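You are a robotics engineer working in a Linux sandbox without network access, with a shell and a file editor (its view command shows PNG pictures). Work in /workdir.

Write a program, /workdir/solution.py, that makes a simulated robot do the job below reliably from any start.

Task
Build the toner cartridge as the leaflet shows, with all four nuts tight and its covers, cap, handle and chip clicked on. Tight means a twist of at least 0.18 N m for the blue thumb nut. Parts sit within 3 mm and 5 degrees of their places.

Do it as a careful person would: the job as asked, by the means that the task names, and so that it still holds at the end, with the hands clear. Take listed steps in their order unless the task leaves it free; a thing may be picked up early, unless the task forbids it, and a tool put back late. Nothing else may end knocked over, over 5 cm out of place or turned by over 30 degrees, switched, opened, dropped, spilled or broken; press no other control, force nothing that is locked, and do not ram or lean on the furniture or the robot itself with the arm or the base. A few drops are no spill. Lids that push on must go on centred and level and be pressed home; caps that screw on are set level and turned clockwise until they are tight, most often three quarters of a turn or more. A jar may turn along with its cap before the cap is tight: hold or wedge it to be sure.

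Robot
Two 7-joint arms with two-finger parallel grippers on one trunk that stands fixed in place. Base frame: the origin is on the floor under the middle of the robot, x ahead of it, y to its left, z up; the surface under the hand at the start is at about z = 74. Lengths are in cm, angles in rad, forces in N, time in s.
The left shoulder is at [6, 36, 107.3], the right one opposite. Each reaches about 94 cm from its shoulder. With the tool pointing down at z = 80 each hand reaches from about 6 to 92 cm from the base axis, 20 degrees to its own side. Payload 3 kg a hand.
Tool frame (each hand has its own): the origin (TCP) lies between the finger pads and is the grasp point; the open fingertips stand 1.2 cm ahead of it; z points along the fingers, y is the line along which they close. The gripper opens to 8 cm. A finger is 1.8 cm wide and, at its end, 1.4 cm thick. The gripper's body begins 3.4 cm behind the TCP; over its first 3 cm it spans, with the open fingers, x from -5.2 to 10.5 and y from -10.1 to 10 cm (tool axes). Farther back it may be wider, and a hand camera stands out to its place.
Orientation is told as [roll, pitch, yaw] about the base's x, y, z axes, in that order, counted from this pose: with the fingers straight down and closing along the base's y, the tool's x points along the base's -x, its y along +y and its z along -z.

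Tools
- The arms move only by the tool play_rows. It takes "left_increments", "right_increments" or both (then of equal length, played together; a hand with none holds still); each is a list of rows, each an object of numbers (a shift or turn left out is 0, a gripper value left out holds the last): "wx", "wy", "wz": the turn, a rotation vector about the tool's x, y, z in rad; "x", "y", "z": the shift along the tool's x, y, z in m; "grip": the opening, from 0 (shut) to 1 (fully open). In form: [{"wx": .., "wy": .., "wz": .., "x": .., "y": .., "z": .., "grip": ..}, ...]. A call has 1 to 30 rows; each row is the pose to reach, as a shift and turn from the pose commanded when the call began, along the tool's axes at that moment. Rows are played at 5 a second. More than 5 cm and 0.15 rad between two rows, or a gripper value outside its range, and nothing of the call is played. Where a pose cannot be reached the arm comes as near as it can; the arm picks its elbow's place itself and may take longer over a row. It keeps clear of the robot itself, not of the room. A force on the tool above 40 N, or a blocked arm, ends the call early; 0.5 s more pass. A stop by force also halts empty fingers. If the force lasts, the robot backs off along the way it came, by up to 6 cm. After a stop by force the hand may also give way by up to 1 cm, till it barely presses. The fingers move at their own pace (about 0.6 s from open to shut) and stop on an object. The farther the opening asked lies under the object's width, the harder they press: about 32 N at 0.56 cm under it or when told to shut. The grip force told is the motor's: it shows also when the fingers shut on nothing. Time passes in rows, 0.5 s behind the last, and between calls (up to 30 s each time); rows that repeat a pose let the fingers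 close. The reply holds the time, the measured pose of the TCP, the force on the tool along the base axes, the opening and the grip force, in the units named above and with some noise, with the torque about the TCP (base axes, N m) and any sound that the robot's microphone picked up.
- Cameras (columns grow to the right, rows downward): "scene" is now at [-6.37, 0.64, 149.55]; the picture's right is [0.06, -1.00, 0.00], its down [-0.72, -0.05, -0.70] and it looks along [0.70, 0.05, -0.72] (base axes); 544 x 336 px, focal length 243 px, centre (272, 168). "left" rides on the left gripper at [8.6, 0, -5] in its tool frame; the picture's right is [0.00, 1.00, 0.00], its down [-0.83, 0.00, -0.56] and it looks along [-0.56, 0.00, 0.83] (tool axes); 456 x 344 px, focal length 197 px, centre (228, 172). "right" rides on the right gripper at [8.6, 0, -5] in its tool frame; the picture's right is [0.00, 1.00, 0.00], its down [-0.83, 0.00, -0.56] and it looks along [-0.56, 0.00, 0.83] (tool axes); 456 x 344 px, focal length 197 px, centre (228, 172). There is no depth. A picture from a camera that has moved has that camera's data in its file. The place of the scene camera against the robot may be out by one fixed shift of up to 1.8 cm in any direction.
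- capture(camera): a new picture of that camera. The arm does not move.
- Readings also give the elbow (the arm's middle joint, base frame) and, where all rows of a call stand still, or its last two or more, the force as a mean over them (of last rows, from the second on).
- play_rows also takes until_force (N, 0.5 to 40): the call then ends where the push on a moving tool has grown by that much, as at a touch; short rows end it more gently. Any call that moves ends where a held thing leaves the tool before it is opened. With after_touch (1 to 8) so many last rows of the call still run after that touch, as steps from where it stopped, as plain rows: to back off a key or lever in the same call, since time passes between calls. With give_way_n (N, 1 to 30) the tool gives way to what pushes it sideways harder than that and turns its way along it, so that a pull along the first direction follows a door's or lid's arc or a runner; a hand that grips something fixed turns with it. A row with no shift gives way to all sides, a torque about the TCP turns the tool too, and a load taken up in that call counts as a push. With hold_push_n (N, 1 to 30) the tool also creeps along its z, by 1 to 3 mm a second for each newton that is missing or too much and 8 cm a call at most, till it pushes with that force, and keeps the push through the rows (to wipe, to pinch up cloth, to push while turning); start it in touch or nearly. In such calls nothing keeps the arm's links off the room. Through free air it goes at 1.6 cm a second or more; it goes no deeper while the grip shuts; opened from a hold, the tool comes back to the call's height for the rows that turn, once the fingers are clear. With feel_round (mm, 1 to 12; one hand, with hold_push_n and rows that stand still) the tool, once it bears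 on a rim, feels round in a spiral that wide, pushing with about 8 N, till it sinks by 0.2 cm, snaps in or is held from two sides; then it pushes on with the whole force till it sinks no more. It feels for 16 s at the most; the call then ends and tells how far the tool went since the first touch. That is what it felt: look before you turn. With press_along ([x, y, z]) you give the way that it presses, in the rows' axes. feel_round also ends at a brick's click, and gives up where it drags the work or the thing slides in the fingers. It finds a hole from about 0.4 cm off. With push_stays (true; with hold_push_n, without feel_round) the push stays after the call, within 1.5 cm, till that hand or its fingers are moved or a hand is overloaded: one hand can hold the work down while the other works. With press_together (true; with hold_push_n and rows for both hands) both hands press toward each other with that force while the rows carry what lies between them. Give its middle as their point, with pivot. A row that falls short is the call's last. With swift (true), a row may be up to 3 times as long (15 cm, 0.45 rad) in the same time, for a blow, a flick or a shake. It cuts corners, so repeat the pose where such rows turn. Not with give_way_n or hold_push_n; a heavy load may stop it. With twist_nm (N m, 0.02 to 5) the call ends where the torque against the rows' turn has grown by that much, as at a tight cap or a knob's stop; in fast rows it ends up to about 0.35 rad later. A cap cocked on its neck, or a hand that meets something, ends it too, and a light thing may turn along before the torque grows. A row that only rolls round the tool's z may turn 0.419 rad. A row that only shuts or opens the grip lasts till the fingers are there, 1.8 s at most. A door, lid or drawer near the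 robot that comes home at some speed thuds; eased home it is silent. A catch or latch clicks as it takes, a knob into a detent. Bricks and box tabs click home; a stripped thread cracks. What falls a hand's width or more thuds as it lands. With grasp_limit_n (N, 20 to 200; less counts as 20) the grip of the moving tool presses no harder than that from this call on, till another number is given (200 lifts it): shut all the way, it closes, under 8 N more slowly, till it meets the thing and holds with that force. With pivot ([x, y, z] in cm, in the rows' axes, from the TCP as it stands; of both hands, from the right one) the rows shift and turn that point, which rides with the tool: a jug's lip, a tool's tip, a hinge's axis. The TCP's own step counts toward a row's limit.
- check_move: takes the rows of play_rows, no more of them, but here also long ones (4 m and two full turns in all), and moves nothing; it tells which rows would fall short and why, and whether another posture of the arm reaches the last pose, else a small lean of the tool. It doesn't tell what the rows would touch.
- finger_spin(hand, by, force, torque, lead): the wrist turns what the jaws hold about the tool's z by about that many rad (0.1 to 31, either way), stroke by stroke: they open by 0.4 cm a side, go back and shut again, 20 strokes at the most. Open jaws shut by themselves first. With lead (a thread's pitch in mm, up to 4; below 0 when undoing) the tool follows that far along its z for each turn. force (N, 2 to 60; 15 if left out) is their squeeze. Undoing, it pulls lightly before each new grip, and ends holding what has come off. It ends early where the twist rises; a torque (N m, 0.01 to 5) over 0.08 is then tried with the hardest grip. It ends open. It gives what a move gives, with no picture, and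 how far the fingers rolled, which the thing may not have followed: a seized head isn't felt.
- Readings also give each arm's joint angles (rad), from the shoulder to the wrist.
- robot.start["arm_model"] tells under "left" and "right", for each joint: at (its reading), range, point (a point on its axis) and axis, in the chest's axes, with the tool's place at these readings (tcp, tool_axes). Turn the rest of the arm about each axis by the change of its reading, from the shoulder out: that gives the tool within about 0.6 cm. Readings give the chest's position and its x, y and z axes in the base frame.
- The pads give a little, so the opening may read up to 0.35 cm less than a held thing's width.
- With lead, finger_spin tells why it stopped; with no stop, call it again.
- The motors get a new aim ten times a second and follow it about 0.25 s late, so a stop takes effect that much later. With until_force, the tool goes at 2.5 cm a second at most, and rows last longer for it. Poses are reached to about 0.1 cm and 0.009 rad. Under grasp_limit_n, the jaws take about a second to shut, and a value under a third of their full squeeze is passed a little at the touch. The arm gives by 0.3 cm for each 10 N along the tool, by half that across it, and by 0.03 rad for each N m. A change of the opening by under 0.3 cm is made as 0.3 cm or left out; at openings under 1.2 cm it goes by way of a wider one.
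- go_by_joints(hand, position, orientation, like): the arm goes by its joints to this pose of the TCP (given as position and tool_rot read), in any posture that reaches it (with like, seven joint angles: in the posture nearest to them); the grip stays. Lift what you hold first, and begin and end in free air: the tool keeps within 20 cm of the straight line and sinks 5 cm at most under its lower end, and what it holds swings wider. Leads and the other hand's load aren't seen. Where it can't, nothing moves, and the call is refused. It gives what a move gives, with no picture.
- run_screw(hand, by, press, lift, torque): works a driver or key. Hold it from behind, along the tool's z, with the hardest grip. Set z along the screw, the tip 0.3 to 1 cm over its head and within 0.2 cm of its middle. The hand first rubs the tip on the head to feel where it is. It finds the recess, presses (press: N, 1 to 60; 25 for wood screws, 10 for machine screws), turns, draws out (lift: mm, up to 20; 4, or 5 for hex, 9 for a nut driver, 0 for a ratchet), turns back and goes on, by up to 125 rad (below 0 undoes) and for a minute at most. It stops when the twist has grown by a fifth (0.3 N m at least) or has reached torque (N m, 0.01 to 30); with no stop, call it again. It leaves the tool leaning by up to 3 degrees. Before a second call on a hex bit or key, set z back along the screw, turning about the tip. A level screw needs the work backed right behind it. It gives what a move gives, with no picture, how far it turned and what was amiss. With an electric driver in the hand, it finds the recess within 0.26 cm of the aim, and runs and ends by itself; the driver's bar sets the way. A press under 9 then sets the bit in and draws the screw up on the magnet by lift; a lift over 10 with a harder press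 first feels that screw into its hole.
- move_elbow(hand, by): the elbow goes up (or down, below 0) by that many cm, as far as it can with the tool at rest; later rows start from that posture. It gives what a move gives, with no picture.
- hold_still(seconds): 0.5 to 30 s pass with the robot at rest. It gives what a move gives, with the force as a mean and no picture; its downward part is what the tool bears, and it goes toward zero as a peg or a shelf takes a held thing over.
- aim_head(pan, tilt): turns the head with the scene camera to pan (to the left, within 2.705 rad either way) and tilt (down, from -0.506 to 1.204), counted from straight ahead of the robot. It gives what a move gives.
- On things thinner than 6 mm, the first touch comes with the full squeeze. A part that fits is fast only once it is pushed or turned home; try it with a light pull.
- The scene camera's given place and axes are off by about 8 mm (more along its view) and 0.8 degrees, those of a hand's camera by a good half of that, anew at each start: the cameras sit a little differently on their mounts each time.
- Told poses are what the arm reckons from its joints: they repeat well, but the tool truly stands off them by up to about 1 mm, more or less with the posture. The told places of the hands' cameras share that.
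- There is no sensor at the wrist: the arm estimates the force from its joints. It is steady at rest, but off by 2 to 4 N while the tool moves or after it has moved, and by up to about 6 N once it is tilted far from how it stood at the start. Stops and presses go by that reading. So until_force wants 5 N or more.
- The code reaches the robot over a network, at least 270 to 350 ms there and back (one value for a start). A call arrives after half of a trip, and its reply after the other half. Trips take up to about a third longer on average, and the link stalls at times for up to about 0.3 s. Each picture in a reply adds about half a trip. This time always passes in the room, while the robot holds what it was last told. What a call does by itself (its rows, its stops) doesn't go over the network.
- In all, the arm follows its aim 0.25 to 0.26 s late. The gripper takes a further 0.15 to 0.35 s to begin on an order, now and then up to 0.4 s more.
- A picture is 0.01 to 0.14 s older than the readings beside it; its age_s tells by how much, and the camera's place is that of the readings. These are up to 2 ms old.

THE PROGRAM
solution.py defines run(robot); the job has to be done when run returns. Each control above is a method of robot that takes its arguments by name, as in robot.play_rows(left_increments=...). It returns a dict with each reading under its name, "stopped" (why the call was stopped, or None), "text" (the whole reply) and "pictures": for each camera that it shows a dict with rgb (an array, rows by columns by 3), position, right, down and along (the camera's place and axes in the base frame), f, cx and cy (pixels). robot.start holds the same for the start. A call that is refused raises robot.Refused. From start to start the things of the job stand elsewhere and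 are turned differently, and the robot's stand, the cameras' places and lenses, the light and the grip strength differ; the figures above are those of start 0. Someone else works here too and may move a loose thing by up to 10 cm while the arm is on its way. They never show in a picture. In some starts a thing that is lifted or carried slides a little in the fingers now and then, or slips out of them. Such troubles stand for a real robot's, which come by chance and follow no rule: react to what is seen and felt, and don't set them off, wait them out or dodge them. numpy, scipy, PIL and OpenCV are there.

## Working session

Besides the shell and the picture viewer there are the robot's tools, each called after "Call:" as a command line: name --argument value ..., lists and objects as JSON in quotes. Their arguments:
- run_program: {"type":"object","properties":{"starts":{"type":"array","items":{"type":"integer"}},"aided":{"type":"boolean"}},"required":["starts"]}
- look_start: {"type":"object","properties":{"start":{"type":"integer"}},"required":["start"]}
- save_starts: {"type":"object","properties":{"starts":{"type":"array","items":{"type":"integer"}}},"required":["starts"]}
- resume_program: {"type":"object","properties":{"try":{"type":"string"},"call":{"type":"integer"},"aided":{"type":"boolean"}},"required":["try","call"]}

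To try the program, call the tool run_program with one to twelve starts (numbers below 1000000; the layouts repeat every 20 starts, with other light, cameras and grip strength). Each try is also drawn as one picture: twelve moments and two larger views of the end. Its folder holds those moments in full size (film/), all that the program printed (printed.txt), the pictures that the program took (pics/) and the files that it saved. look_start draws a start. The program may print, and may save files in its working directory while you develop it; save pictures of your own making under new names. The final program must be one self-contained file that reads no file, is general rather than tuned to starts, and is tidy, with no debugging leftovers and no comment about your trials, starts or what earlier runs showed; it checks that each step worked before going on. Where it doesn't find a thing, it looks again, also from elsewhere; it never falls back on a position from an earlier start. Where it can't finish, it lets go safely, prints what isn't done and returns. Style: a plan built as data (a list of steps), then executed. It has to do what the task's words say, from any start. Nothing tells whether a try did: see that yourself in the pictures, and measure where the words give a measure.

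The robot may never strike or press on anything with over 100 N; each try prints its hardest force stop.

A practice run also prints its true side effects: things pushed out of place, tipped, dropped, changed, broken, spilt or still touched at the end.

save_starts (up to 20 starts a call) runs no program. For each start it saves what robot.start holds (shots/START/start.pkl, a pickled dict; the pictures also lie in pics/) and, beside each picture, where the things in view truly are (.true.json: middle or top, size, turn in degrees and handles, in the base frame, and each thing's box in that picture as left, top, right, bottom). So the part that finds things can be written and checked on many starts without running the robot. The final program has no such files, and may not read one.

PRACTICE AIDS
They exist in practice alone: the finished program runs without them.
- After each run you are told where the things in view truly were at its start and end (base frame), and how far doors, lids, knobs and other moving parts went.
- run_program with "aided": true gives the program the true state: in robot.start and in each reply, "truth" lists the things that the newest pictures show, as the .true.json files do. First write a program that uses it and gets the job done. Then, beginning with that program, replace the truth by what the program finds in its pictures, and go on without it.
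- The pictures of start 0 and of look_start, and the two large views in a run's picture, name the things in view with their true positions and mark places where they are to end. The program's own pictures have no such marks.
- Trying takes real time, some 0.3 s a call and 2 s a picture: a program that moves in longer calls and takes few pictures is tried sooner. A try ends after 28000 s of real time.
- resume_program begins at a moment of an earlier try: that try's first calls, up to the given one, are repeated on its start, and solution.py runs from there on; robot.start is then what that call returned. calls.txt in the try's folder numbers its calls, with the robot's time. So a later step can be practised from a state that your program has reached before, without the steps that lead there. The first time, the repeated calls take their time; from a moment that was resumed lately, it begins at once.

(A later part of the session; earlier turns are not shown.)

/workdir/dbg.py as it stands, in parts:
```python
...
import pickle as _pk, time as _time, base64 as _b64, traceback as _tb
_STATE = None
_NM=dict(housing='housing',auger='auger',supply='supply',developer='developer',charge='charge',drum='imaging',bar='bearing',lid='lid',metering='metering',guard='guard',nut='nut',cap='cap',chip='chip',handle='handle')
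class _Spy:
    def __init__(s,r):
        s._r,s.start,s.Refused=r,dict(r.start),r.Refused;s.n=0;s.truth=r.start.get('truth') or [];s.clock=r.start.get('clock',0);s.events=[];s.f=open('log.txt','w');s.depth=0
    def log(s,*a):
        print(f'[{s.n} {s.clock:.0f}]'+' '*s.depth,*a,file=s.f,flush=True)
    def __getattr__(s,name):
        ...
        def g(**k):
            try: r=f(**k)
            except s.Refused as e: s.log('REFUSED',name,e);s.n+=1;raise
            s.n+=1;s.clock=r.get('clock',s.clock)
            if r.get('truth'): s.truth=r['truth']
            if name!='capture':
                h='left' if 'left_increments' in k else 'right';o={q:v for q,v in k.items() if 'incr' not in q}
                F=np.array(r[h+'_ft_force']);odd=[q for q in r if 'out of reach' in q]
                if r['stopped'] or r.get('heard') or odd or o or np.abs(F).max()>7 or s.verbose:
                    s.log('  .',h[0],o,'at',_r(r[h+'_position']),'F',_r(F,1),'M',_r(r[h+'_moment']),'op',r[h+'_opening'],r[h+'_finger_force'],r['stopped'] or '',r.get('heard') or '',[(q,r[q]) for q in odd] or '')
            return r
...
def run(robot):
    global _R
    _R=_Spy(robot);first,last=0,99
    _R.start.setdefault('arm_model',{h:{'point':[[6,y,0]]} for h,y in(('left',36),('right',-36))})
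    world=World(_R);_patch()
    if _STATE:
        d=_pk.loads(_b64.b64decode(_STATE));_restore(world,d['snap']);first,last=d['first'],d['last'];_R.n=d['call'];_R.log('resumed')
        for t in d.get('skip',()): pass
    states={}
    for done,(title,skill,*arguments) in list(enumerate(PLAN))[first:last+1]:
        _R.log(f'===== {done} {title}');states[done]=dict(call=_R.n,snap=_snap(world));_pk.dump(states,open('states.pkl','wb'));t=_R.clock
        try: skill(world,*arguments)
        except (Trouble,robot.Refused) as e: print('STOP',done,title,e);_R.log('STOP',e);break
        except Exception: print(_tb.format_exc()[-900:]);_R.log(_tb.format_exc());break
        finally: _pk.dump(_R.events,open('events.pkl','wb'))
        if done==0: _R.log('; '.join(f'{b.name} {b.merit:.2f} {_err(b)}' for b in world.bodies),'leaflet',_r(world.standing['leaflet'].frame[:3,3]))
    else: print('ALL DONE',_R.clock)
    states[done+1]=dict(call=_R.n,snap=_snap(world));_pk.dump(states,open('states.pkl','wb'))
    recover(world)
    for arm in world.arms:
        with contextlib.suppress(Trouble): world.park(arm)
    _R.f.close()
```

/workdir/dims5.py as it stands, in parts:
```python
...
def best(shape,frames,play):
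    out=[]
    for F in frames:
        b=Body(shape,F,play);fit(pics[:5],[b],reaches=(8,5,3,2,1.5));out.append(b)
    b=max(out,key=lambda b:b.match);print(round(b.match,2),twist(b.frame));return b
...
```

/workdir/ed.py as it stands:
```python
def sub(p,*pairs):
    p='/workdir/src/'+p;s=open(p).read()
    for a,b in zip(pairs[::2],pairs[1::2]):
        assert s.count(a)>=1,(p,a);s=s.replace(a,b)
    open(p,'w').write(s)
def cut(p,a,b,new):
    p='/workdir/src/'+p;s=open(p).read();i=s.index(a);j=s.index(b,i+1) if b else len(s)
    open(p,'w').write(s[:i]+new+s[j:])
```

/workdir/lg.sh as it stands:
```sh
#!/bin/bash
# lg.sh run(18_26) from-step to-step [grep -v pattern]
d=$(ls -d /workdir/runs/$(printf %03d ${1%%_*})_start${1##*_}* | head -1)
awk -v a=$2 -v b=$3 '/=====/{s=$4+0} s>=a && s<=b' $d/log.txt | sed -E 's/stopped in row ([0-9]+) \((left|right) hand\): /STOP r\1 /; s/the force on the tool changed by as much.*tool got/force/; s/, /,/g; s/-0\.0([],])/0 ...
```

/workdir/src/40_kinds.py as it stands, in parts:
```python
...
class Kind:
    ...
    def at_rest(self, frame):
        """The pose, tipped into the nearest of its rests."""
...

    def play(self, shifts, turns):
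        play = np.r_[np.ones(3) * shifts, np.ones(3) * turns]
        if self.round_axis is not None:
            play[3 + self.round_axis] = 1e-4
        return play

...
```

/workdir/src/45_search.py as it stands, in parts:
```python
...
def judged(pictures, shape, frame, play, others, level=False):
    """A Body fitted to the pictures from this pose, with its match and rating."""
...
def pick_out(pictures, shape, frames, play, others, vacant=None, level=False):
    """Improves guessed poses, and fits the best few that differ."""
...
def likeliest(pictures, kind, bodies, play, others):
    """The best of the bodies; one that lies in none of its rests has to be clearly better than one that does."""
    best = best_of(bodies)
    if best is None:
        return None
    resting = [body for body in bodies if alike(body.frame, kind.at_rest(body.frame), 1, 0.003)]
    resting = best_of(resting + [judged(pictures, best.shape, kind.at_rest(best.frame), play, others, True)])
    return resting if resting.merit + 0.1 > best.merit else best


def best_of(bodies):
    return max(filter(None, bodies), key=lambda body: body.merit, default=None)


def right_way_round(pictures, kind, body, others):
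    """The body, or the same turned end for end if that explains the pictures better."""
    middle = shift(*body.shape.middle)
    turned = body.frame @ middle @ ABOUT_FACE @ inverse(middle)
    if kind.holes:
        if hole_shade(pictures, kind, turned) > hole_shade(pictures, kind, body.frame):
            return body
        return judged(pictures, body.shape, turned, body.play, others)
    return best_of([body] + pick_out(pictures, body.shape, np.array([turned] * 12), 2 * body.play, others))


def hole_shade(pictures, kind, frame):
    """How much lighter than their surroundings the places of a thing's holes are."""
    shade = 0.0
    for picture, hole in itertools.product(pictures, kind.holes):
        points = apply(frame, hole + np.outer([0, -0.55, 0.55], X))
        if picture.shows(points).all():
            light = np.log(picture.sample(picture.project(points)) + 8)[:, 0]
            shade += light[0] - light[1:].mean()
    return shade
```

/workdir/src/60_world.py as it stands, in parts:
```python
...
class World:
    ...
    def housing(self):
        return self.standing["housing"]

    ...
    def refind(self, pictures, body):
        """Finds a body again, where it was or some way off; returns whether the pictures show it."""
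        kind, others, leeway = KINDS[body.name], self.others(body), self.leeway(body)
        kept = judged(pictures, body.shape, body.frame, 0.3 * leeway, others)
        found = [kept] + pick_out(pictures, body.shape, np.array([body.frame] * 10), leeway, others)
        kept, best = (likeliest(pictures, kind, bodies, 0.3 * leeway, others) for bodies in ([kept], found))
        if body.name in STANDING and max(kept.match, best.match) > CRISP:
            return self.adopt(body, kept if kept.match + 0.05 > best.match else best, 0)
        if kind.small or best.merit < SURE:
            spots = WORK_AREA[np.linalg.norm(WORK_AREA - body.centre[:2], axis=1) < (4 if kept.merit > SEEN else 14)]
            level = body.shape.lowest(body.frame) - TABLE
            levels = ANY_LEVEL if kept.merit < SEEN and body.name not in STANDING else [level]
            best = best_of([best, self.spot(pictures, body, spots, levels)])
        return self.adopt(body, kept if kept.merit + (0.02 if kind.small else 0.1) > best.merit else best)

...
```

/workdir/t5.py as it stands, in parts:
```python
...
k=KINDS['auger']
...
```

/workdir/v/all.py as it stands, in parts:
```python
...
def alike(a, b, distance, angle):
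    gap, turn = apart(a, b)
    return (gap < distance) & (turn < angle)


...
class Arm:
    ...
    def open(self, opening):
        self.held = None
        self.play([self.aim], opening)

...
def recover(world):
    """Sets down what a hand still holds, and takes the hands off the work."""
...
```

```bash
cd /workdir && python3 - <<'EOF'
from ed import *
cut('45_search.py','    resting = [body for','def best_of','''    resting = [body for body in bodies if kind.is_resting(body.frame)]
    if best not in resting:
        resting += pick_out(pictures, best.shape, np.array([kind.at_rest(best.frame)] * 8), play, others, level=True)
    return best_of(resting) if best_of(resting).merit + 0.1 > best.merit else best


''')
cut('45_search.py','    if kind.holes:','def hole_shade','''    level = kind.is_resting(body.frame)
    if kind.holes:
        if hole_shade(pictures, kind, turned) > hole_shade(pictures, kind, body.frame):
            return body
        return judged(pictures, body.shape, turned, body.play, others, level)
    return best_of([body] + pick_out(pictures, body.shape, np.array([turned] * 12), 2 * body.play, others, level=level))


''')
sub('40_kinds.py','''    def play(self, shifts, turns):''','''    def is_resting(self, frame):
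        return bool(alike(frame, self.at_rest(frame), 1, 0.003))

    def play(self, shifts, turns):''')
sub('60_world.py','likeliest(pictures, kind, bodies, 0.3 * leeway, others)','likeliest(pictures, kind, bodies, 0.5 * leeway, others)')
s=open('dbg.py').read()
s=s.replace("_STATE = None","_STATE = None\n_ONLY = None")
s=s.replace("""                if r['stopped'] or r.get('heard')""","""                s.joints.append((s.n,h,r[h+'_joint angles'],r[h+'_position'],r[h+'_tool_rot']))
                if odd: s.log('  q',r[h+'_joint angles'])
                if r['stopped'] or r.get('heard')""").replace("s.events=[];","s.events=[];s.joints=[];")
s=s.replace("h='left' if 'left_increments' in k else 'right'","h=k.get('hand') or ('left' if 'left_increments' in k else 'right')")
s=s.replace("finally: _pk.dump(_R.events,open('events.pkl','wb'))","finally: _pk.dump(_R.events,open('events.pkl','wb'));_pk.dump(_R.joints,open('joints.pkl','wb'))")
s=s.replace("        _R.log(f'===== {done}","        if _ONLY and done>1 and done not in _ONLY(world.housing.frame[0,3],world.housing.frame[1,3]): continue\n        _R.log(f'===== {done}")
s=s.replace("_R.log('STOP',e);break","_R.log('STOP',e);recover(world);stop=not _ONLY").replace("_R.log(_tb.format_exc());break","_R.log(_tb.format_exc());stop=not _ONLY")
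s=s.replace("        if done==0: _R.log","        if stop: break\n        if done==0: _R.log").replace("    states={}","    states={};stop=False")
s=s.replace("else: print('ALL DONE',_R.clock)","else: print('END',_R.clock)")
open('dbg.py','w').write(s)
open('only.sh','w').write('''#!/bin/bash
cd /workdir; sed "s/^_ONLY = None/_ONLY = lambda x,y: $1/" dbg.py > v/dbg_o.py; python3 build.py v/dbg_o.py
''')
EOF
chmod +x only.sh; export OMP_NUM_THREADS=1 OPENBLAS_NUM_THREADS=1
(python3 t3.py 20 21 22 243 24 > v/d1.txt 2>&1 & python3 t3.py 25 26 27 28 29 > v/d2.txt 2>&1; wait); cat v/d1.txt v/d2.txt | grep -oE "^--- [0-9]+ [0-9.]+|[a-z]+ [0-9.]+ sl[0-9.]+" | grep -v leaflet| tr '\n' ';'
(timeout 500 python3 dry.py 22 21 25 26 243 2>&1 | grep -v "^  no hand" > v/d1.txt &  timeout 500 python3 dry.py 28 27 29 20 24 2>&1 | grep -v "^  no hand" > v/d2.txt; wait); cat v/d1.txt v/d2.txt | grep -E "FAIL|chip|total|guard|Error"| cut -c1-200
```

```text
--- 20 15.5;handle 1.73 sl1.57;chip 1.48 sl3.14;--- 21 15.9;guard 2.18 sl0.09;handle 1.87 sl1.57;nut 1.98 sl0.56;chip 1.64 sl1.57;--- 22 14.7;cap 2.20 sl0.35;chip 1.84 sl1.57;--- 243 14.9;handle 1.77 sl1.57;chip 1.68 sl1.57;--- 24 15.4;nut 1.36 sl0.70;chip 1.79 sl1.57;--- 25 15.5;metering 2.00 sl0.29;bar 2.18 sl0.45;nut 1.68 sl0.69;nut 1.87 sl0.75;nut 1.31 sl0.71;chip 1.81 sl1.57;--- 26 15.6;handle 1.84 sl1.57;nut 1.85 sl0.69;chip 1.83 sl1.57;--- 27 15.1;handle 1.76 sl1.57;nut 1.94 sl0.66;chip 1.73 sl1.57;--- 28 15.1;handle 1.71 sl1.57;chip 1.76 sl1.57;--- 29 14.2;handle 1.70 sl1.57;chip 1.80 sl1.96;22 click on the drum guard: 37s cpu 0.3 ['l> c1.63 w5.94 lean0.10/0.10']
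22 click on the chip: 67s cpu 1.5 ['l~ c1.14 w2.58 lean0.00/0.00', 'l~ c3.90 w2.58 lean0.65/0.53', 'l> c1.37 w2.58 lean0.00/0.00']
22 total 845 calls 322 looks 140 cpu 7 route 2
21 click on the chip: 71s cpu 1.8 ['r~ c2.58 w2.58 lean0.13/0.13', 'r~ c2.54 w2.58 lean0.00/0.92', 'r> c1.45 w2.58 lean0.00/0.00']
21 total 837 calls 318 looks 140 cpu 9 route 4
25 put on the right bearing bar FAILED the bar is not home []
25 click on the chip: 56s cpu 1.1 ['r~ c3.80 w2.58 lean0.79/0.40', 'l> c1.38 w2.58 lean0.00/0.00']
25 total 837 calls 320 looks 147 cpu 10 route 6
26 click on the chip: 53s cpu 1.1 ['r~ c3.88 w2.58 lean0.79/0.40', 'r> c1.42 w2.58 lean0.00/0.00']
26 total 820 calls 308 looks 137 cpu 8 route 3
243 click on the chip: 52s cpu 1.1 ['r~ c3.71 w2.58 lean0.79/0.40', 'r> c1.40 w2.58 lean0.00/0.00']
243 total 794 calls 300 looks 135 cpu 6 route 2
28 click on the drum guard FAILED the guard is not home []
28 click on the chip: 50s cpu 1.0 ['l~ c3.84 w2.58 lean0.79/0.40', 'l> c1.39 w2.58 lean0.00/0.00']
28 total 857 calls 328 looks 151 cpu 10 route 5
27 click on the chip: 44s cpu 0.9 ['r~ c3.66 w2.58 lean0.79/0.40', 'r> c1.34 w2.58 lean0.00/0.00']
27 total 808 calls 306 looks 137 cpu 6 route 2
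29 click on the chip: 72s cpu 1.2 ['l~ c1.98 w2.58 lean0.15/0.13', 'l~ c4.28 w2.58 lean0.91/0.53', 'l> c1.35 w2.58 lean0.00/0.00']
29 total 867 calls 333 looks 143 cpu 7 route 3
20 click on the chip FAILED the chip is not home []
20 total 807 calls 306 looks 146 cpu 11 route 7
24 click on the chip: 49s cpu 0.9 ['l~ c3.83 w2.58 lean0.79/0.40', 'l> c1.35 w2.58 lean0.00/0.00']
24 total 788 calls 300 looks 135 cpu 6 route 2
```

```bash
cd /workdir && ./only.sh "(7,8,10,11,12,13,14,15,16,17,18) if y>5 else (9,19,20,21,22)"
```

```text
2020 lines
```

Call:
run_program --starts '[25,28,243,29,21,27]' --aided true

```text
start 25: the program ran to its end; ended at 1460 s after 724 calls; force stops 2, the hardest at 40 N; side effects: none; picture: runs/019_start25/film.png
truly, at the start (base frame, cm): cartridge housing middle [72.1, 6.4, 76.9], turned -97.0 degrees; toner auger middle [63.2, 51.3, 76.6], turned 3.0 degrees; supply roller middle [63.5, 46.1, 76.6], turned 3.0 degrees; developer roller middle [63.7, 40.9, 76.6], turned 3.0 degrees; imaging drum middle [64.0, 35.5, 76.6], turned 3.0 degrees; charge roller middle [64.3, 30.3, 76.6], turned 3.0 degrees; metering bar middle [66.5, -30.5, 75.8], turned -3.0 degrees; bearing bar middle [58.2, -35.6, 75.9], turned -93.0 degrees; bearing bar middle [74.2, -36.6, 75.9], turned -93.0 degrees; hopper lid middle [67.4, -15.3, 76.3], turned -3.0 degrees; drum guard middle [67.0, -23.2, 76.5], turned -3.0 degrees; blue thumb nut middle [56.3, 24.7, 75.3], turned 8.0 degrees; blue thumb nut middle [57.4, 5.7, 75.3], turned -90.0 degrees; blue thumb nut middle [52.0, 23.3, 75.1], turned -143.0 degrees; blue thumb nut middle [55.0, -6.1, 75.0], turned 83.0 degrees; filler cap middle [51.8, 0.9, 75.3], turned -130.0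 degrees
truly, at the end (base frame, cm): cartridge housing middle [70.3, 6.7, 76.9], turned -105.0 degrees; toner auger middle [63.2, 51.3, 76.6], turned 3.0 degrees; supply roller middle [63.5, 46.1, 76.6], turned 3.0 degrees; developer roller middle [63.7, 40.9, 76.6], turned 3.0 degrees; imaging drum middle [64.0, 35.5, 76.6], turned 3.0 degrees; charge roller middle [64.3, 30.3, 76.6], turned 3.0 degrees; metering bar middle [69.9, 6.8, 77.9], turned -105.0 degrees; bearing bar middle [68.0, -6.5, 78.2], turned -105.0 degrees; bearing bar middle [74.8, 19.2, 78.2], turned -105.0 degrees; hopper lid middle [67.4, -15.3, 76.3], turned -3.0 degrees; drum guard middle [67.0, -23.2, 76.5], turned -3.0 degrees; blue thumb nut middle [72.2, 19.9, 79.3], turned -121.0 degrees; blue thumb nut middle [67.4, 1.0, 78.9], turned -134.0 degrees; blue thumb nut middle [70.6, 13.0, 78.9], turned 70.0 degrees; blue thumb nut middle [65.4, -5.8, 79.3], turned 36.0 degrees; filler cap middle [51.8, 0.9, 75.3], turned -130.0 degrees
  the nut would not go on
  the nut would not go on
  the nut would not go on
  the housing is not where it was
  the right arm did not get there (fell short)
Traceback (most recent call last):
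  File "solution.py", line 2009, in run
    try: skill(world,*arguments)
         ~~~~~^^^^^^^^^^^^^^^^^^
  File "solution.py", line 1839, in tighten
    tight = screw_down(world, arm, seat)
  File "solution.py", line 1964, in g
    try: x=f(*a,**k)
           ~^^^^^^^^
  File "solution.py", line 1793, in screw_down
    expected = 2 * math.pi * world.mounted[seat] / LEAD / STROKE
                             ~~~~~~~~~~~~~^^^^^^
KeyError: Seat(name='nut', frame=array([[ 1.  ,  0.  ,  0.  , -2.34],
       [ 0.  ,  1.  ,  0.  , -6.2 ],
       [ 0.  ,  0.  ,  1.  ,  4.2 ],
       [ 0.  ,  0.  ,  0.  ,  1.  ]]), stops=(1.6,), release=0.75, rest=0.62, presses=())

  the housing is not where it was
  the housing is not where it was
  the left arm did not get there (fell short)
  the housing is not where it was
  the housing is not where it was
STOP 17 tighten nut 3 the nut is not tight
END 1448.8

start 28: the program ran to its end; ended at 1308 s after 682 calls; force stops 0; side effects: none; picture: runs/019_start28/film.png
truly, at the start (base frame, cm): cartridge housing middle [78.3, 10.0, 76.9], turned -89.0 degrees; toner auger middle [69.9, 50.1, 76.6], turned 0.0 degrees; supply roller middle [69.9, 44.9, 76.6], turned 0.0 degrees; developer roller middle [69.9, 39.7, 76.6], turned 0.0 degrees; imaging drum middle [69.9, 34.3, 76.6], turned 0.0 degrees; charge roller middle [69.9, 29.1, 76.6], turned 0.0 degrees; metering bar middle [70.0, -30.2, 75.8], turned 3.0 degrees; bearing bar middle [62.3, -36.2, 75.9], turned -87.0 degrees; bearing bar middle [78.3, -35.4, 75.9], turned -87.0 degrees; hopper lid middle [69.2, -14.9, 76.3], turned 3.0 degrees; drum guard middle [69.6, -22.8, 76.5], turned 3.0 degrees; blue thumb nut middle [63.0, 6.5, 75.3], turned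 -106.0 degrees; blue thumb nut middle [60.7, 22.1, 75.3], turned 52.0 degrees; blue thumb nut middle [57.8, 8.5, 75.3], turned 73.0 degrees; blue thumb nut middle [56.8, -5.2, 75.3], turned 4.0 degrees; filler cap middle [61.4, -2.1, 75.3], turned 24.0 degrees
truly, at the end (base frame, cm): cartridge housing middle [73.9, 10.4, 76.9], turned -88.0 degrees; toner auger middle [69.9, 50.1, 76.6], turned 0.0 degrees; supply roller middle [69.9, 44.9, 76.6], turned 0.0 degrees; developer roller middle [69.9, 39.7, 76.6], turned 0.0 degrees; imaging drum middle [69.9, 34.3, 76.6], turned 0.0 degrees; charge roller middle [69.9, 29.1, 76.6], turned 0.0 degrees; metering bar middle [69.3, 7.9, 77.0], turned -88.0 degrees; bearing bar middle [75.5, -2.8, 78.2], turned -88.0 degrees; bearing bar middle [74.5, 23.8, 78.2], turned -88.0 degrees; hopper lid middle [69.2, -14.9, 76.3], turned 3.0 degrees; drum guard middle [69.6, -22.8, 76.5], turned 3.0 degrees; blue thumb nut middle [72.4, 16.6, 78.9], turned 44.0 degrees; blue thumb nut middle [71.9, 23.7, 79.3], turned 35.0 degrees; blue thumb nut middle [72.9, -2.9, 79.3], turned -59.0 degrees; filler cap middle [61.4, -2.1, 75.3], turned 24.0 degrees; carrying handle middle [54.8, 4.3, 75.4], turned 6.0 degrees
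  the metering would not go on
  the metering would not go on
  the metering would not go on
  the metering slipped out of the fingers
  the fingers did not close on the metering
  no hand can move the metering on
  no hand can move the metering on
  no hand can move the metering on
STOP 10 put on the metering bar the metering is not home
  the housing is not where it was
STOP 17 tighten nut 3 the nut is not tight
END 1297.7

start 243: the program ran to its end; ended at 649 s after 375 calls; force stops 0; side effects: none; picture: runs/019_start243/film.png
truly, at the start (base frame, cm): cartridge housing middle [70.2, 4.8, 76.9], turned -90.0 degrees; toner auger middle [64.9, 50.1, 76.6], turned 0.0 degrees; supply roller middle [64.9, 44.9, 76.6], turned 0.0 degrees; developer roller middle [64.9, 39.7, 76.6], turned 0.0 degrees; imaging drum middle [64.9, 34.3, 76.6], turned 0.0 degrees; charge roller middle [64.9, 29.1, 76.6], turned 0.0 degrees; metering bar middle [67.0, -30.6, 75.8], turned 0.0 degrees; bearing bar middle [59.0, -36.2, 75.9], turned -90.0 degrees; bearing bar middle [75.0, -36.2, 75.9], turned -90.0 degrees; hopper lid middle [67.0, -15.3, 76.3], turned 0.0 degrees; drum guard middle [67.0, -23.2, 76.5], turned 0.0 degrees; blue thumb nut middle [57.4, 17.7, 75.3], turned -90.0 degrees; blue thumb nut middle [57.4, 5.7, 75.3], turned -90.0 degrees; blue thumb nut middle [57.4, 11.7, 75.3], turned -90.0 degrees; blue thumb nut middle [53.0, 12.2, 75.3], turned 139.0 degrees; filler cap middle [52.6, -3.8, 75.3], turned -146.0 degrees
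truly, at the end (base frame, cm): cartridge housing middle [70.6, 4.9, 76.9], turned -90.0 degrees; toner auger middle [64.9, 50.1, 76.6], turned 0.0 degrees; supply roller middle [64.9, 44.9, 76.6], turned 0.0 degrees; developer roller middle [64.9, 39.7, 76.6], turned 0.0 degrees; imaging drum middle [64.9, 34.3, 76.6], turned 0.0 degrees; charge roller middle [64.9, 29.1, 76.6], turned 0.0 degrees; metering bar middle [67.0, -30.6, 75.8], turned 0.0 degrees; bearing bar middle [59.0, -36.2, 75.9], turned -90.0 degrees; bearing bar middle [75.0, -36.2, 75.9], turned -90.0 degrees; hopper lid middle [66.0, 4.9, 78.0], turned -90.0 degrees; drum guard middle [76.6, 5.0, 78.6], turned -90.0 degrees; blue thumb nut middle [57.4, 17.7, 75.3], turned -90.0 degrees; blue thumb nut middle [57.5, 5.7, 75.3], turned -90.0 degrees; blue thumb nut middle [57.4, 11.7, 75.3], turned -90.0 degrees; blue thumb nut middle [53.0, 12.2, 75.3], turned 139.0 degrees; filler cap middle [66.2, -3.9, 78.8], turned -142.0 degrees
  the chip can't be mounted as it is held
  the chip can't be mounted as it is held
  the chip can't be mounted as it is held
  the chip can't be mounted as it is held
  the chip can't be mounted as it is held
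STOP 20 click on the chip the chip is not home
STOP 21 click on the handle the handle is not home
END 642.6

start 29: the program ran to its end; ended at 455 s after 283 calls; force stops 0; side effects: none; picture: runs/019_start29/film.png
truly, at the start (base frame, cm): cartridge housing middle [75.8, 3.7, 76.9], turned -89.0 degrees; toner auger middle [69.2, 46.5, 76.6], turned -1.0 degrees; supply roller middle [69.2, 41.3, 76.6], turned -1.0 degrees; developer roller middle [69.1, 36.1, 76.6], turned -1.0 degrees; imaging drum middle [69.0, 30.7, 76.6], turned -1.0 degrees; charge roller middle [68.9, 25.5, 76.6], turned -1.0 degrees; metering bar middle [71.3, -34.6, 75.8], turned -1.0 degrees; bearing bar middle [63.2, -40.1, 75.9], turned -91.0 degrees; bearing bar middle [79.2, -40.4, 75.9], turned -91.0 degrees; hopper lid middle [71.6, -19.4, 76.3], turned -1.0 degrees; drum guard middle [71.5, -27.3, 76.5], turned -1.0 degrees; blue thumb nut middle [62.4, 12.7, 75.3], turned -90.0 degrees; blue thumb nut middle [62.4, 0.7, 75.3], turned -90.0 degrees; blue thumb nut middle [62.4, 6.7, 75.3], turned -90.0 degrees; blue thumb nut middle [62.4, -5.3, 75.3], turned -90.0 degrees; filler cap middle [56.4, -9.4, 75.3], turned -115.0 degrees
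truly, at the end (base frame, cm): cartridge housing middle [75.1, 4.1, 76.9], turned -90.0 degrees; toner auger middle [69.2, 46.5, 76.6], turned -1.0 degrees; supply roller middle [69.2, 41.3, 76.6], turned -1.0 degrees; developer roller middle [69.1, 36.1, 76.6], turned -1.0 degrees; imaging drum middle [69.0, 30.7, 76.6], turned -1.0 degrees; charge roller middle [68.9, 25.5, 76.6], turned -1.0 degrees; metering bar middle [71.3, -34.6, 75.8], turned -1.0 degrees; bearing bar middle [63.2, -40.1, 75.9], turned -91.0 degrees; bearing bar middle [79.2, -40.4, 75.9], turned -91.0 degrees; hopper lid middle [70.5, 4.1, 78.0], turned -90.0 degrees; drum guard middle [81.1, 4.1, 78.6], turned -90.0 degrees; blue thumb nut middle [62.4, 12.7, 75.3], turned -90.0 degrees; blue thumb nut middle [62.4, 0.7, 75.3], turned -90.0 degrees; blue thumb nut middle [62.4, 6.7, 75.3], turned -90.0 degrees; blue thumb nut middle [62.4, -5.3, 75.3], turned -90.0 degrees; filler cap middle [70.7, -4.7, 78.8], turned -115.0 degrees
  no hand can move the chip on
  no hand can move the chip on
  no hand can move the chip on
  no hand can move the chip on
  no hand can move the chip on
  no hand can move the chip on
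  no hand can move the chip on
  no hand can move the chip on
  no hand can move the chip on
STOP 20 click on the chip the chip is not home
  the handle would not go on
END 449.3

start 21: the program ran to its end; ended at 687 s after 423 calls; force stops 0; side effects: none; picture: runs/019_start21/film.png
truly, at the start (base frame, cm): cartridge housing middle [75.8, -8.6, 76.9], turned -93.0 degrees; toner auger middle [71.1, 35.6, 76.6], turned -1.0 degrees; supply roller middle [71.1, 30.4, 76.6], turned -1.0 degrees; developer roller middle [71.0, 25.2, 76.6], turned -1.0 degrees; imaging drum middle [71.0, 19.8, 76.6], turned -1.0 degrees; charge roller middle [70.9, 14.6, 76.6], turned -1.0 degrees; metering bar middle [68.4, -45.1, 75.8], turned 2.0 degrees; bearing bar middle [60.6, -51.0, 75.9], turned -88.0 degrees; bearing bar middle [76.6, -50.4, 75.9], turned -88.0 degrees; hopper lid middle [67.8, -29.9, 76.3], turned 2.0 degrees; drum guard middle [79.0, -37.6, 76.2], turned -4.0 degrees; blue thumb nut middle [53.0, 5.2, 75.0], turned 109.0 degrees; blue thumb nut middle [62.4, -9.3, 75.3], turned -90.0 degrees; blue thumb nut middle [62.4, -3.3, 75.3], turned -90.0 degrees; blue thumb nut middle [60.8, -15.1, 75.3], turned 26.0 degrees; filler cap middle [57.1, -2.5, 75.3], turned -96.0 degrees
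truly, at the end (base frame, cm): cartridge housing middle [77.1, -8.3, 76.9], turned -100.0 degrees; toner auger middle [71.1, 35.6, 76.6], turned -1.0 degrees; supply roller middle [71.1, 30.4, 76.6], turned -1.0 degrees; developer roller middle [71.0, 25.2, 76.6], turned -1.0 degrees; imaging drum middle [71.0, 19.8, 76.6], turned -1.0 degrees; charge roller middle [70.9, 14.6, 76.6], turned -1.0 degrees; metering bar middle [68.4, -45.1, 75.8], turned 2.0 degrees; bearing bar middle [60.6, -51.0, 75.9], turned -88.0 degrees; bearing bar middle [76.6, -50.4, 75.9], turned -88.0 degrees; hopper lid middle [72.6, -7.5, 78.0], turned -100.0 degrees; drum guard middle [83.0, -9.3, 78.6], turned -100.0 degrees; blue thumb nut middle [53.0, 5.2, 75.0], turned 109.0 degrees; blue thumb nut middle [62.4, -9.3, 75.3], turned -90.0 degrees; blue thumb nut middle [62.4, -3.3, 75.3], turned -90.0 degrees; blue thumb nut middle [60.8, -15.1, 75.3], turned 26.0 degrees; filler cap middle [71.2, -16.2, 78.8], turned -97.0 degrees
  the lid slipped out of the fingers
  the chip can't be mounted as it is held
  the chip can't be mounted as it is held
  the chip can't be mounted as it is held
  the chip would not go on
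  the right arm did not get there (None)
  the chip can't be mounted as it is held
  no hand can move the chip on
STOP 20 click on the chip the chip is not home
  the cap would not go on
END 681.4

start 27: the program ran to its end; ended at 790 s after 431 calls; force stops 0; side effects: none; picture: runs/019_start27/film.png
truly, at the start (base frame, cm): cartridge housing middle [73.4, 2.0, 76.9], turned -88.0 degrees; toner auger middle [64.1, 45.8, 76.6], turned 1.0 degrees; supply roller middle [64.3, 40.6, 76.6], turned 1.0 degrees; developer roller middle [64.4, 35.4, 76.6], turned 1.0 degrees; imaging drum middle [64.5, 30.0, 76.6], turned 1.0 degrees; charge roller middle [64.6, 24.8, 76.6], turned 1.0 degrees; metering bar middle [64.6, -33.3, 75.8], turned -3.0 degrees; bearing bar middle [56.3, -38.5, 75.9], turned -93.0 degrees; bearing bar middle [72.3, -39.3, 75.9], turned -93.0 degrees; hopper lid middle [65.3, -18.1, 76.3], turned -3.0 degrees; drum guard middle [64.9, -25.9, 76.5], turned -3.0 degrees; blue thumb nut middle [54.3, 11.3, 75.3], turned 20.0 degrees; blue thumb nut middle [58.8, 3.8, 75.3], turned 46.0 degrees; blue thumb nut middle [53.3, 6.7, 75.3], turned 57.0 degrees; blue thumb nut middle [48.0, 6.7, 75.0], turned -20.0 degrees; filler cap middle [51.6, -6.3, 75.3], turned -90.0 degrees
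truly, at the end (base frame, cm): cartridge housing middle [72.6, 1.8, 76.9], turned -91.0 degrees; toner auger middle [64.1, 45.8, 76.6], turned 1.0 degrees; supply roller middle [64.3, 40.6, 76.6], turned 1.0 degrees; developer roller middle [64.4, 35.4, 76.6], turned 1.0 degrees; imaging drum middle [64.5, 30.0, 76.6], turned 1.0 degrees; charge roller middle [64.6, 24.8, 76.6], turned 1.0 degrees; metering bar middle [64.6, -33.3, 75.8], turned -3.0 degrees; bearing bar middle [56.3, -38.5, 75.9], turned -93.0 degrees; bearing bar middle [72.3, -39.3, 75.9], turned -93.0 degrees; hopper lid middle [68.0, 1.8, 78.0], turned -91.0 degrees; drum guard middle [78.6, 1.6, 78.6], turned -91.0 degrees; blue thumb nut middle [54.3, 11.3, 75.3], turned 20.0 degrees; blue thumb nut middle [58.8, 3.8, 75.3], turned 46.0 degrees; blue thumb nut middle [53.3, 6.7, 75.3], turned 57.0 degrees; filler cap middle [68.0, -7.0, 78.8], turned -89.0 degrees; carrying handle middle [64.7, -22.2, 75.4], turned -150.0 degrees
  the chip can't be mounted as it is held
  the chip can't be mounted as it is held
  the chip can't be mounted as it is held
STOP 20 click on the chip the chip is not home
STOP 21 click on the handle the handle is not home
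END 784.1
```

```bash
cd /workdir
W=175 ./lg.sh 19_28 7 10 "is_on|route|housing True" | head -75
```

```text
[23 61] ===== 7 put on the left bearing bar
[29 75] refind #2 bar True 0.84/1.41 d[-.02,-.03,.05][0,0,0] at[78.27,-35.31,75.91] slant0.00 err[-.03,.09,.01] 
[34 88]    . r {'until_force': 8} at [81.51,-35.22,76.98] F [.3,-.2,-.7] M [.21,.15,-.12] op 2.84 0.0   
[35 89] take op 1.28 f 35.0 
[38 97]  check_hold #3 bar  0.90/1.02 d[-.08,.05,-.04][-.001,.011,-.002] at[73.04,10.04,80.05] slant0.02 err[-.06,.04,.05] 
[40 101]    . r {'until_force': 7} at [69.67,10.08,79.25] F [.3,1.0,.1] M [.02,.13,.1] op 1.28 34.6   
[42 104] set_down None 
[49 120] refind #5 bar True 0.62/1.39 d[.04,-.15,.15][-.004,-.002,.002] at[72.88,10.27,78.27] slant0.00 err[-.12,.17,.27] 
[52 127]    . l {'until_force': 8} at [69.64,10.22,79.24] F [.6,-1.1,1.7] M [.27,.08,-.12] op 2.78 0.1   
[53 128] take op 1.28 f 35.4 
[56 136]  check_hold #6 bar  0.87/0.88 d[-.07,.11,-.01][-.009,.003,-.008] at[75.63,23.72,82.6] slant0.01 err[.03,.12,.2] 
[59 139]  check_hold #8 bar  0.81/0.90 d[-.02,-.03,-.03][.001,.001,.002] at[75.88,23.63,80.67] slant0.00 err[-.02,.13,.17] 
[60 142]    . l {'until_force': 7} at [79.12,23.59,80.42] F [.7,-.1,.7] M [-.04,-.02,.21] op 1.28 34.7   
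[61 142]  check_hold #10 bar  0.87/0.79 d[-.01,-.01,-.01][0,.003,.001] at[75.83,23.58,79.38] slant0.00 err[-.07,.08,.18] 
[62 142]  check_hold #11 bar  0.88/0.82 d[0,0,.01][0,-.001,0] at[75.83,23.58,79.39] slant0.00 err[-.07,.08,.19] 
[63 145]    . l {'until_force': 7} at [79.15,23.56,79.43] F [1.6,0,1.5] M [.14,.29,.03] op 1.28 34.8   
[64 145]  check_hold #13 bar  0.90/0.86 d[-.04,.02,.03][0,-.001,0] at[75.81,23.57,78.44] slant0.00 err[-.09,.07,.24] 
[64 145] put_on True rel[-.07,-.03,.19] 
[70 154] refind #15 bar True 0.71/1.37 d[-.01,.01,.28][0,0,.002] at[75.87,23.61,78.54] slant0.00 err[.07,.11,.34] 
[74 161]    . l {'until_force': 8} at [79.13,23.7,79.58] F [-.6,-2.4,.6] M [.4,-.08,.08] op 2.78 0.1   
[75 163] take op 1.28 f 34.6 
[77 165]  check_hold #16 bar  0.88/0.87 d[-.08,.07,-.17][-.001,.005,-.003] at[75.92,23.67,82.53] slant0.01 err[.02,.07,.23] 
[79 167]  check_hold #18 bar  0.87/0.94 d[-.01,.01,.01][0,.001,0] at[76.03,23.53,80.68] slant0.00 err[-.07,.13,.18] 
[80 170]    . l {'until_force': 7} at [79.31,23.58,80.8] F [-1.4,.5,.8] M [.1,-.09,.25] op 1.28 34.9 STOP r5 force  
[81 170]  check_hold #20 bar  0.85/0.86 d[-.04,0,.48][-.001,.127,0] at[76.04,23.56,80.12] slant0.13 err[.04,.16,.22] 
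[82 173] put_on False rel[.09,-.01,4.13] 
[84 174]  check_hold #21 bar  0.90/0.90 d[.01,.01,.01][0,-.003,-.001] at[75.79,23.54,82.7] slant0.01 err[-.01,.14,.2] 
[87 178]  check_hold #23 bar  0.81/0.90 d[-.02,-.01,-.15][0,-.041,-.001] at[75.69,23.58,80.58] slant0.04 err[-.11,.08,.28] 
[90 182]  check_hold #25 bar  0.87/0.91 d[.03,-.01,-.07][0,-.011,0] at[75.84,23.55,80.61] slant0.01 err[-.06,.05,.21] 
[92 186]    . l {'until_force': 7} at [79.01,23.55,80.6] F [1.4,-.8,.6] M [.15,.07,.06] op 1.28 35.2   
[93 186]  check_hold #27 bar  0.85/0.80 d[-.03,.03,-.03][-.001,0,0] at[75.76,23.54,79.44] slant0.00 err[-.04,.14,.24] 
[94 186]  check_hold #28 bar  0.87/0.82 d[-.01,0,0][0,-.001,.001] at[75.75,23.54,79.44] slant0.00 err[-.05,.14,.24] 
[95 189]    . l {'until_force': 7} at [78.97,23.58,79.61] F [1.2,.1,1.6] M [.18,.06,.22] op 1.28 34.9   
[96 189]  check_hold #30 bar  0.90/0.82 d[.01,-.03,.04][.001,0,.002] at[75.73,23.54,78.49] slant0.00 err[-.07,.14,.19] 
[96 189] put_on True rel[-.15,-.01,.24] cpu1.8
[102 197] refind #32 bar True 0.71/1.38 d[-.04,.04,.23][0,0,.006] at[75.84,23.59,78.48] slant0.00 err[.04,.19,.28] 
[102 197] ===== 8 put on the right bearing bar
[107 207] refind #33 bar True 0.82/1.32 d[.02,0,.02][.002,.001,0] at[62.33,-36.07,75.91] slant0.00 err[.03,.13,.01] 
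[109 213]    . r {'until_force': 8} at [65.55,-35.81,77.01] F [-.4,.2,1.2] M [-.08,-.02,.03] op 2.78 0.1   
[110 214] take op 1.3 f 34.8 
[112 218]  check_hold #34 bar  0.83/0.85 d[-.01,-.01,.02][0,-.01,.009] at[76.74,-2.96,82.65] slant0.01 err[.04,.04,-.05] 
[114 221]  check_hold #36 bar  0.87/0.85 d[-.06,.05,.02][-.001,.002,0] at[76.62,-2.92,80.65] slant0.00 err[.02,.08,.05] 
[116 225]    . r {'until_force': 7} at [79.89,-3.03,80.44] F [.2,-1.2,.5] M [.2,-.02,.04] op 1.3 35.8   
[117 225]  check_hold #38 bar  0.92/0.66 d[0,.01,0][0,0,.001] at[76.6,-3.03,79.38] slant0.01 err[-.1,.07,-.02] 
[120 228]  check_hold #39 bar  0.93/0.69 d[0,-.03,-.02][.001,.001,.002] at[76.61,-3.03,79.34] slant0.01 err[.01,.07,.04] 
[122 232]    . r {'until_force': 7} at [79.96,-2.99,79.4] F [.4,-.9,-1.0] M [.22,-.1,-.11] op 1.3 35.0   
[123 232]  check_hold #41 bar  0.85/0.54 d[0,.01,.04][0,0,-.002] at[76.68,-3.02,78.36] slant0.00 err[-.02,.08,.06] 
[123 232] put_on True rel[.04,0,.18] 
[129 241] refind #43 bar True 0.94/1.31 d[.09,.01,.03][0,0,.003] at[76.73,-3.01,78.22] slant0.00 err[.03,.09,.02] 
[129 241] ===== 10 put on the metering bar
[134 252] refind #44 metering True 0.86/1.13 d[-.05,-.02,.02][0,0,0] at[69.97,-30.11,75.78] slant0.00 err[-.03,.09,-.02] 
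[136 257]    . r {'until_force': 8} at [70.02,-31.14,77.22] F [1.2,-1.0,0] M [.23,.18,-.04] op 2.81 0.1   
[137 259] take op 1.3 f 35.3 
[139 263]  check_hold #45 metering  0.88/0.66 d[.01,.01,.04][0,.004,-.002] at[74.66,10.23,82.07] slant0.00 err[-.04,.03,.07] 
[142 267]  check_hold #47 metering  0.84/0.69 d[.03,-.03,-.02][0,.001,-.002] at[74.65,10.32,80.14] slant0.00 err[-.05,.02,.04] 
[143 270]    . r {'until_force': 7} at [73.67,10.33,81.22] F [-.1,-2.0,1.0] M [.25,-.09,-.13] op 1.3 35.0 STOP r4 force  
[144 270]  check_hold #49 metering  0.88/0.78 d[-.02,0,.01][0,-.002,0] at[74.65,10.35,79.87] slant0.00 err[-.05,.05,.07] 
[145 272] put_on False rel[-.07,0,4.9] 
[147 274]  check_hold #50 metering  0.87/0.65 d[.02,0,-.02][0,-.001,.001] at[74.66,10.24,82.09] slant0.00 err[-.04,.04,-.01] 
[149 276]  check_hold #52 metering  0.88/0.72 d[0,0,.01][0,.001,0] at[74.68,10.36,80.09] slant0.00 err[-.02,.06,.09] 
[150 279]    . r {'until_force': 7} at [73.74,10.35,81.2] F [-.1,-1.5,1.1] M [.01,.02,-.03] op 1.3 35.4 STOP r4 force  
[151 279]  check_hold #54 metering  0.89/0.79 d[0,-.01,0][0,-.002,.001] at[74.72,10.35,79.83] slant0.00 err[-.08,-.05,.03] 
[152 281] put_on False rel[-.03,.11,4.84] 
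[154 283]  check_hold #55 metering  0.88/0.68 d[-.03,-.01,.02][0,.001,-.001] at[74.41,10.31,82.11] slant0.01 err[-.09,.01,.01] 
[157 287]  check_hold #57 metering  0.89/0.67 d[.01,.02,.02][0,.005,.003] at[74.51,10.33,80.15] slant0.00 err[-.09,.03,.05] 
[158 290]    . r {'until_force': 7} at [73.6,10.33,81.2] F [.6,-.1,-.3] M [.31,.07,.01] op 1.3 35.1 STOP r4 force  
[159 290]  check_hold #59 metering  0.85/0.75 d[.03,-.01,-.01][.001,0,-.002] at[74.57,10.31,79.86] slant0.00 err[-.03,.01,.06] 
[160 292] put_on False rel[-.02,-.12,4.86] 
[162 293]  check_hold #60 metering  0.85/0.65 d[0,0,-.02][.001,-.001,0] at[74.52,10.42,82.12] slant0.00 err[-.08,.02,.02] 
[165 297]  check_hold #62 metering  0.87/0.66 d[-.03,-.01,.02][0,.006,0] at[74.56,10.42,80.13] slant0.01 err[-.04,.02,.03] 
[168 302]    . r {'until_force': 7} at [73.62,10.54,81.21] F [.5,-1.9,1.2] M [.37,.16,-.06] op 1.3 34.9 STOP r4 force  
[169 302]  check_hold #64 metering  0.84/0.77 d[.02,.03,0][0,.005,.002] at[74.61,10.52,79.88] slant0.00 err[-.09,.02,.08] 
[170 304] put_on False rel[-.11,.07,4.86] 
[172 309]  check_hold #65 metering  0.89/0.77 d[.02,.01,-.06][0,-.003,-.001] at[69.87,-30.11,77.82] slant0.00 err[.07,-.01,.02] 
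[176 315]    . r {'until_force': 7} at [69.9,-31.09,77.31] F [.8,.3,-.8] M [.03,.27,-.07] op 1.3 35.2   
```

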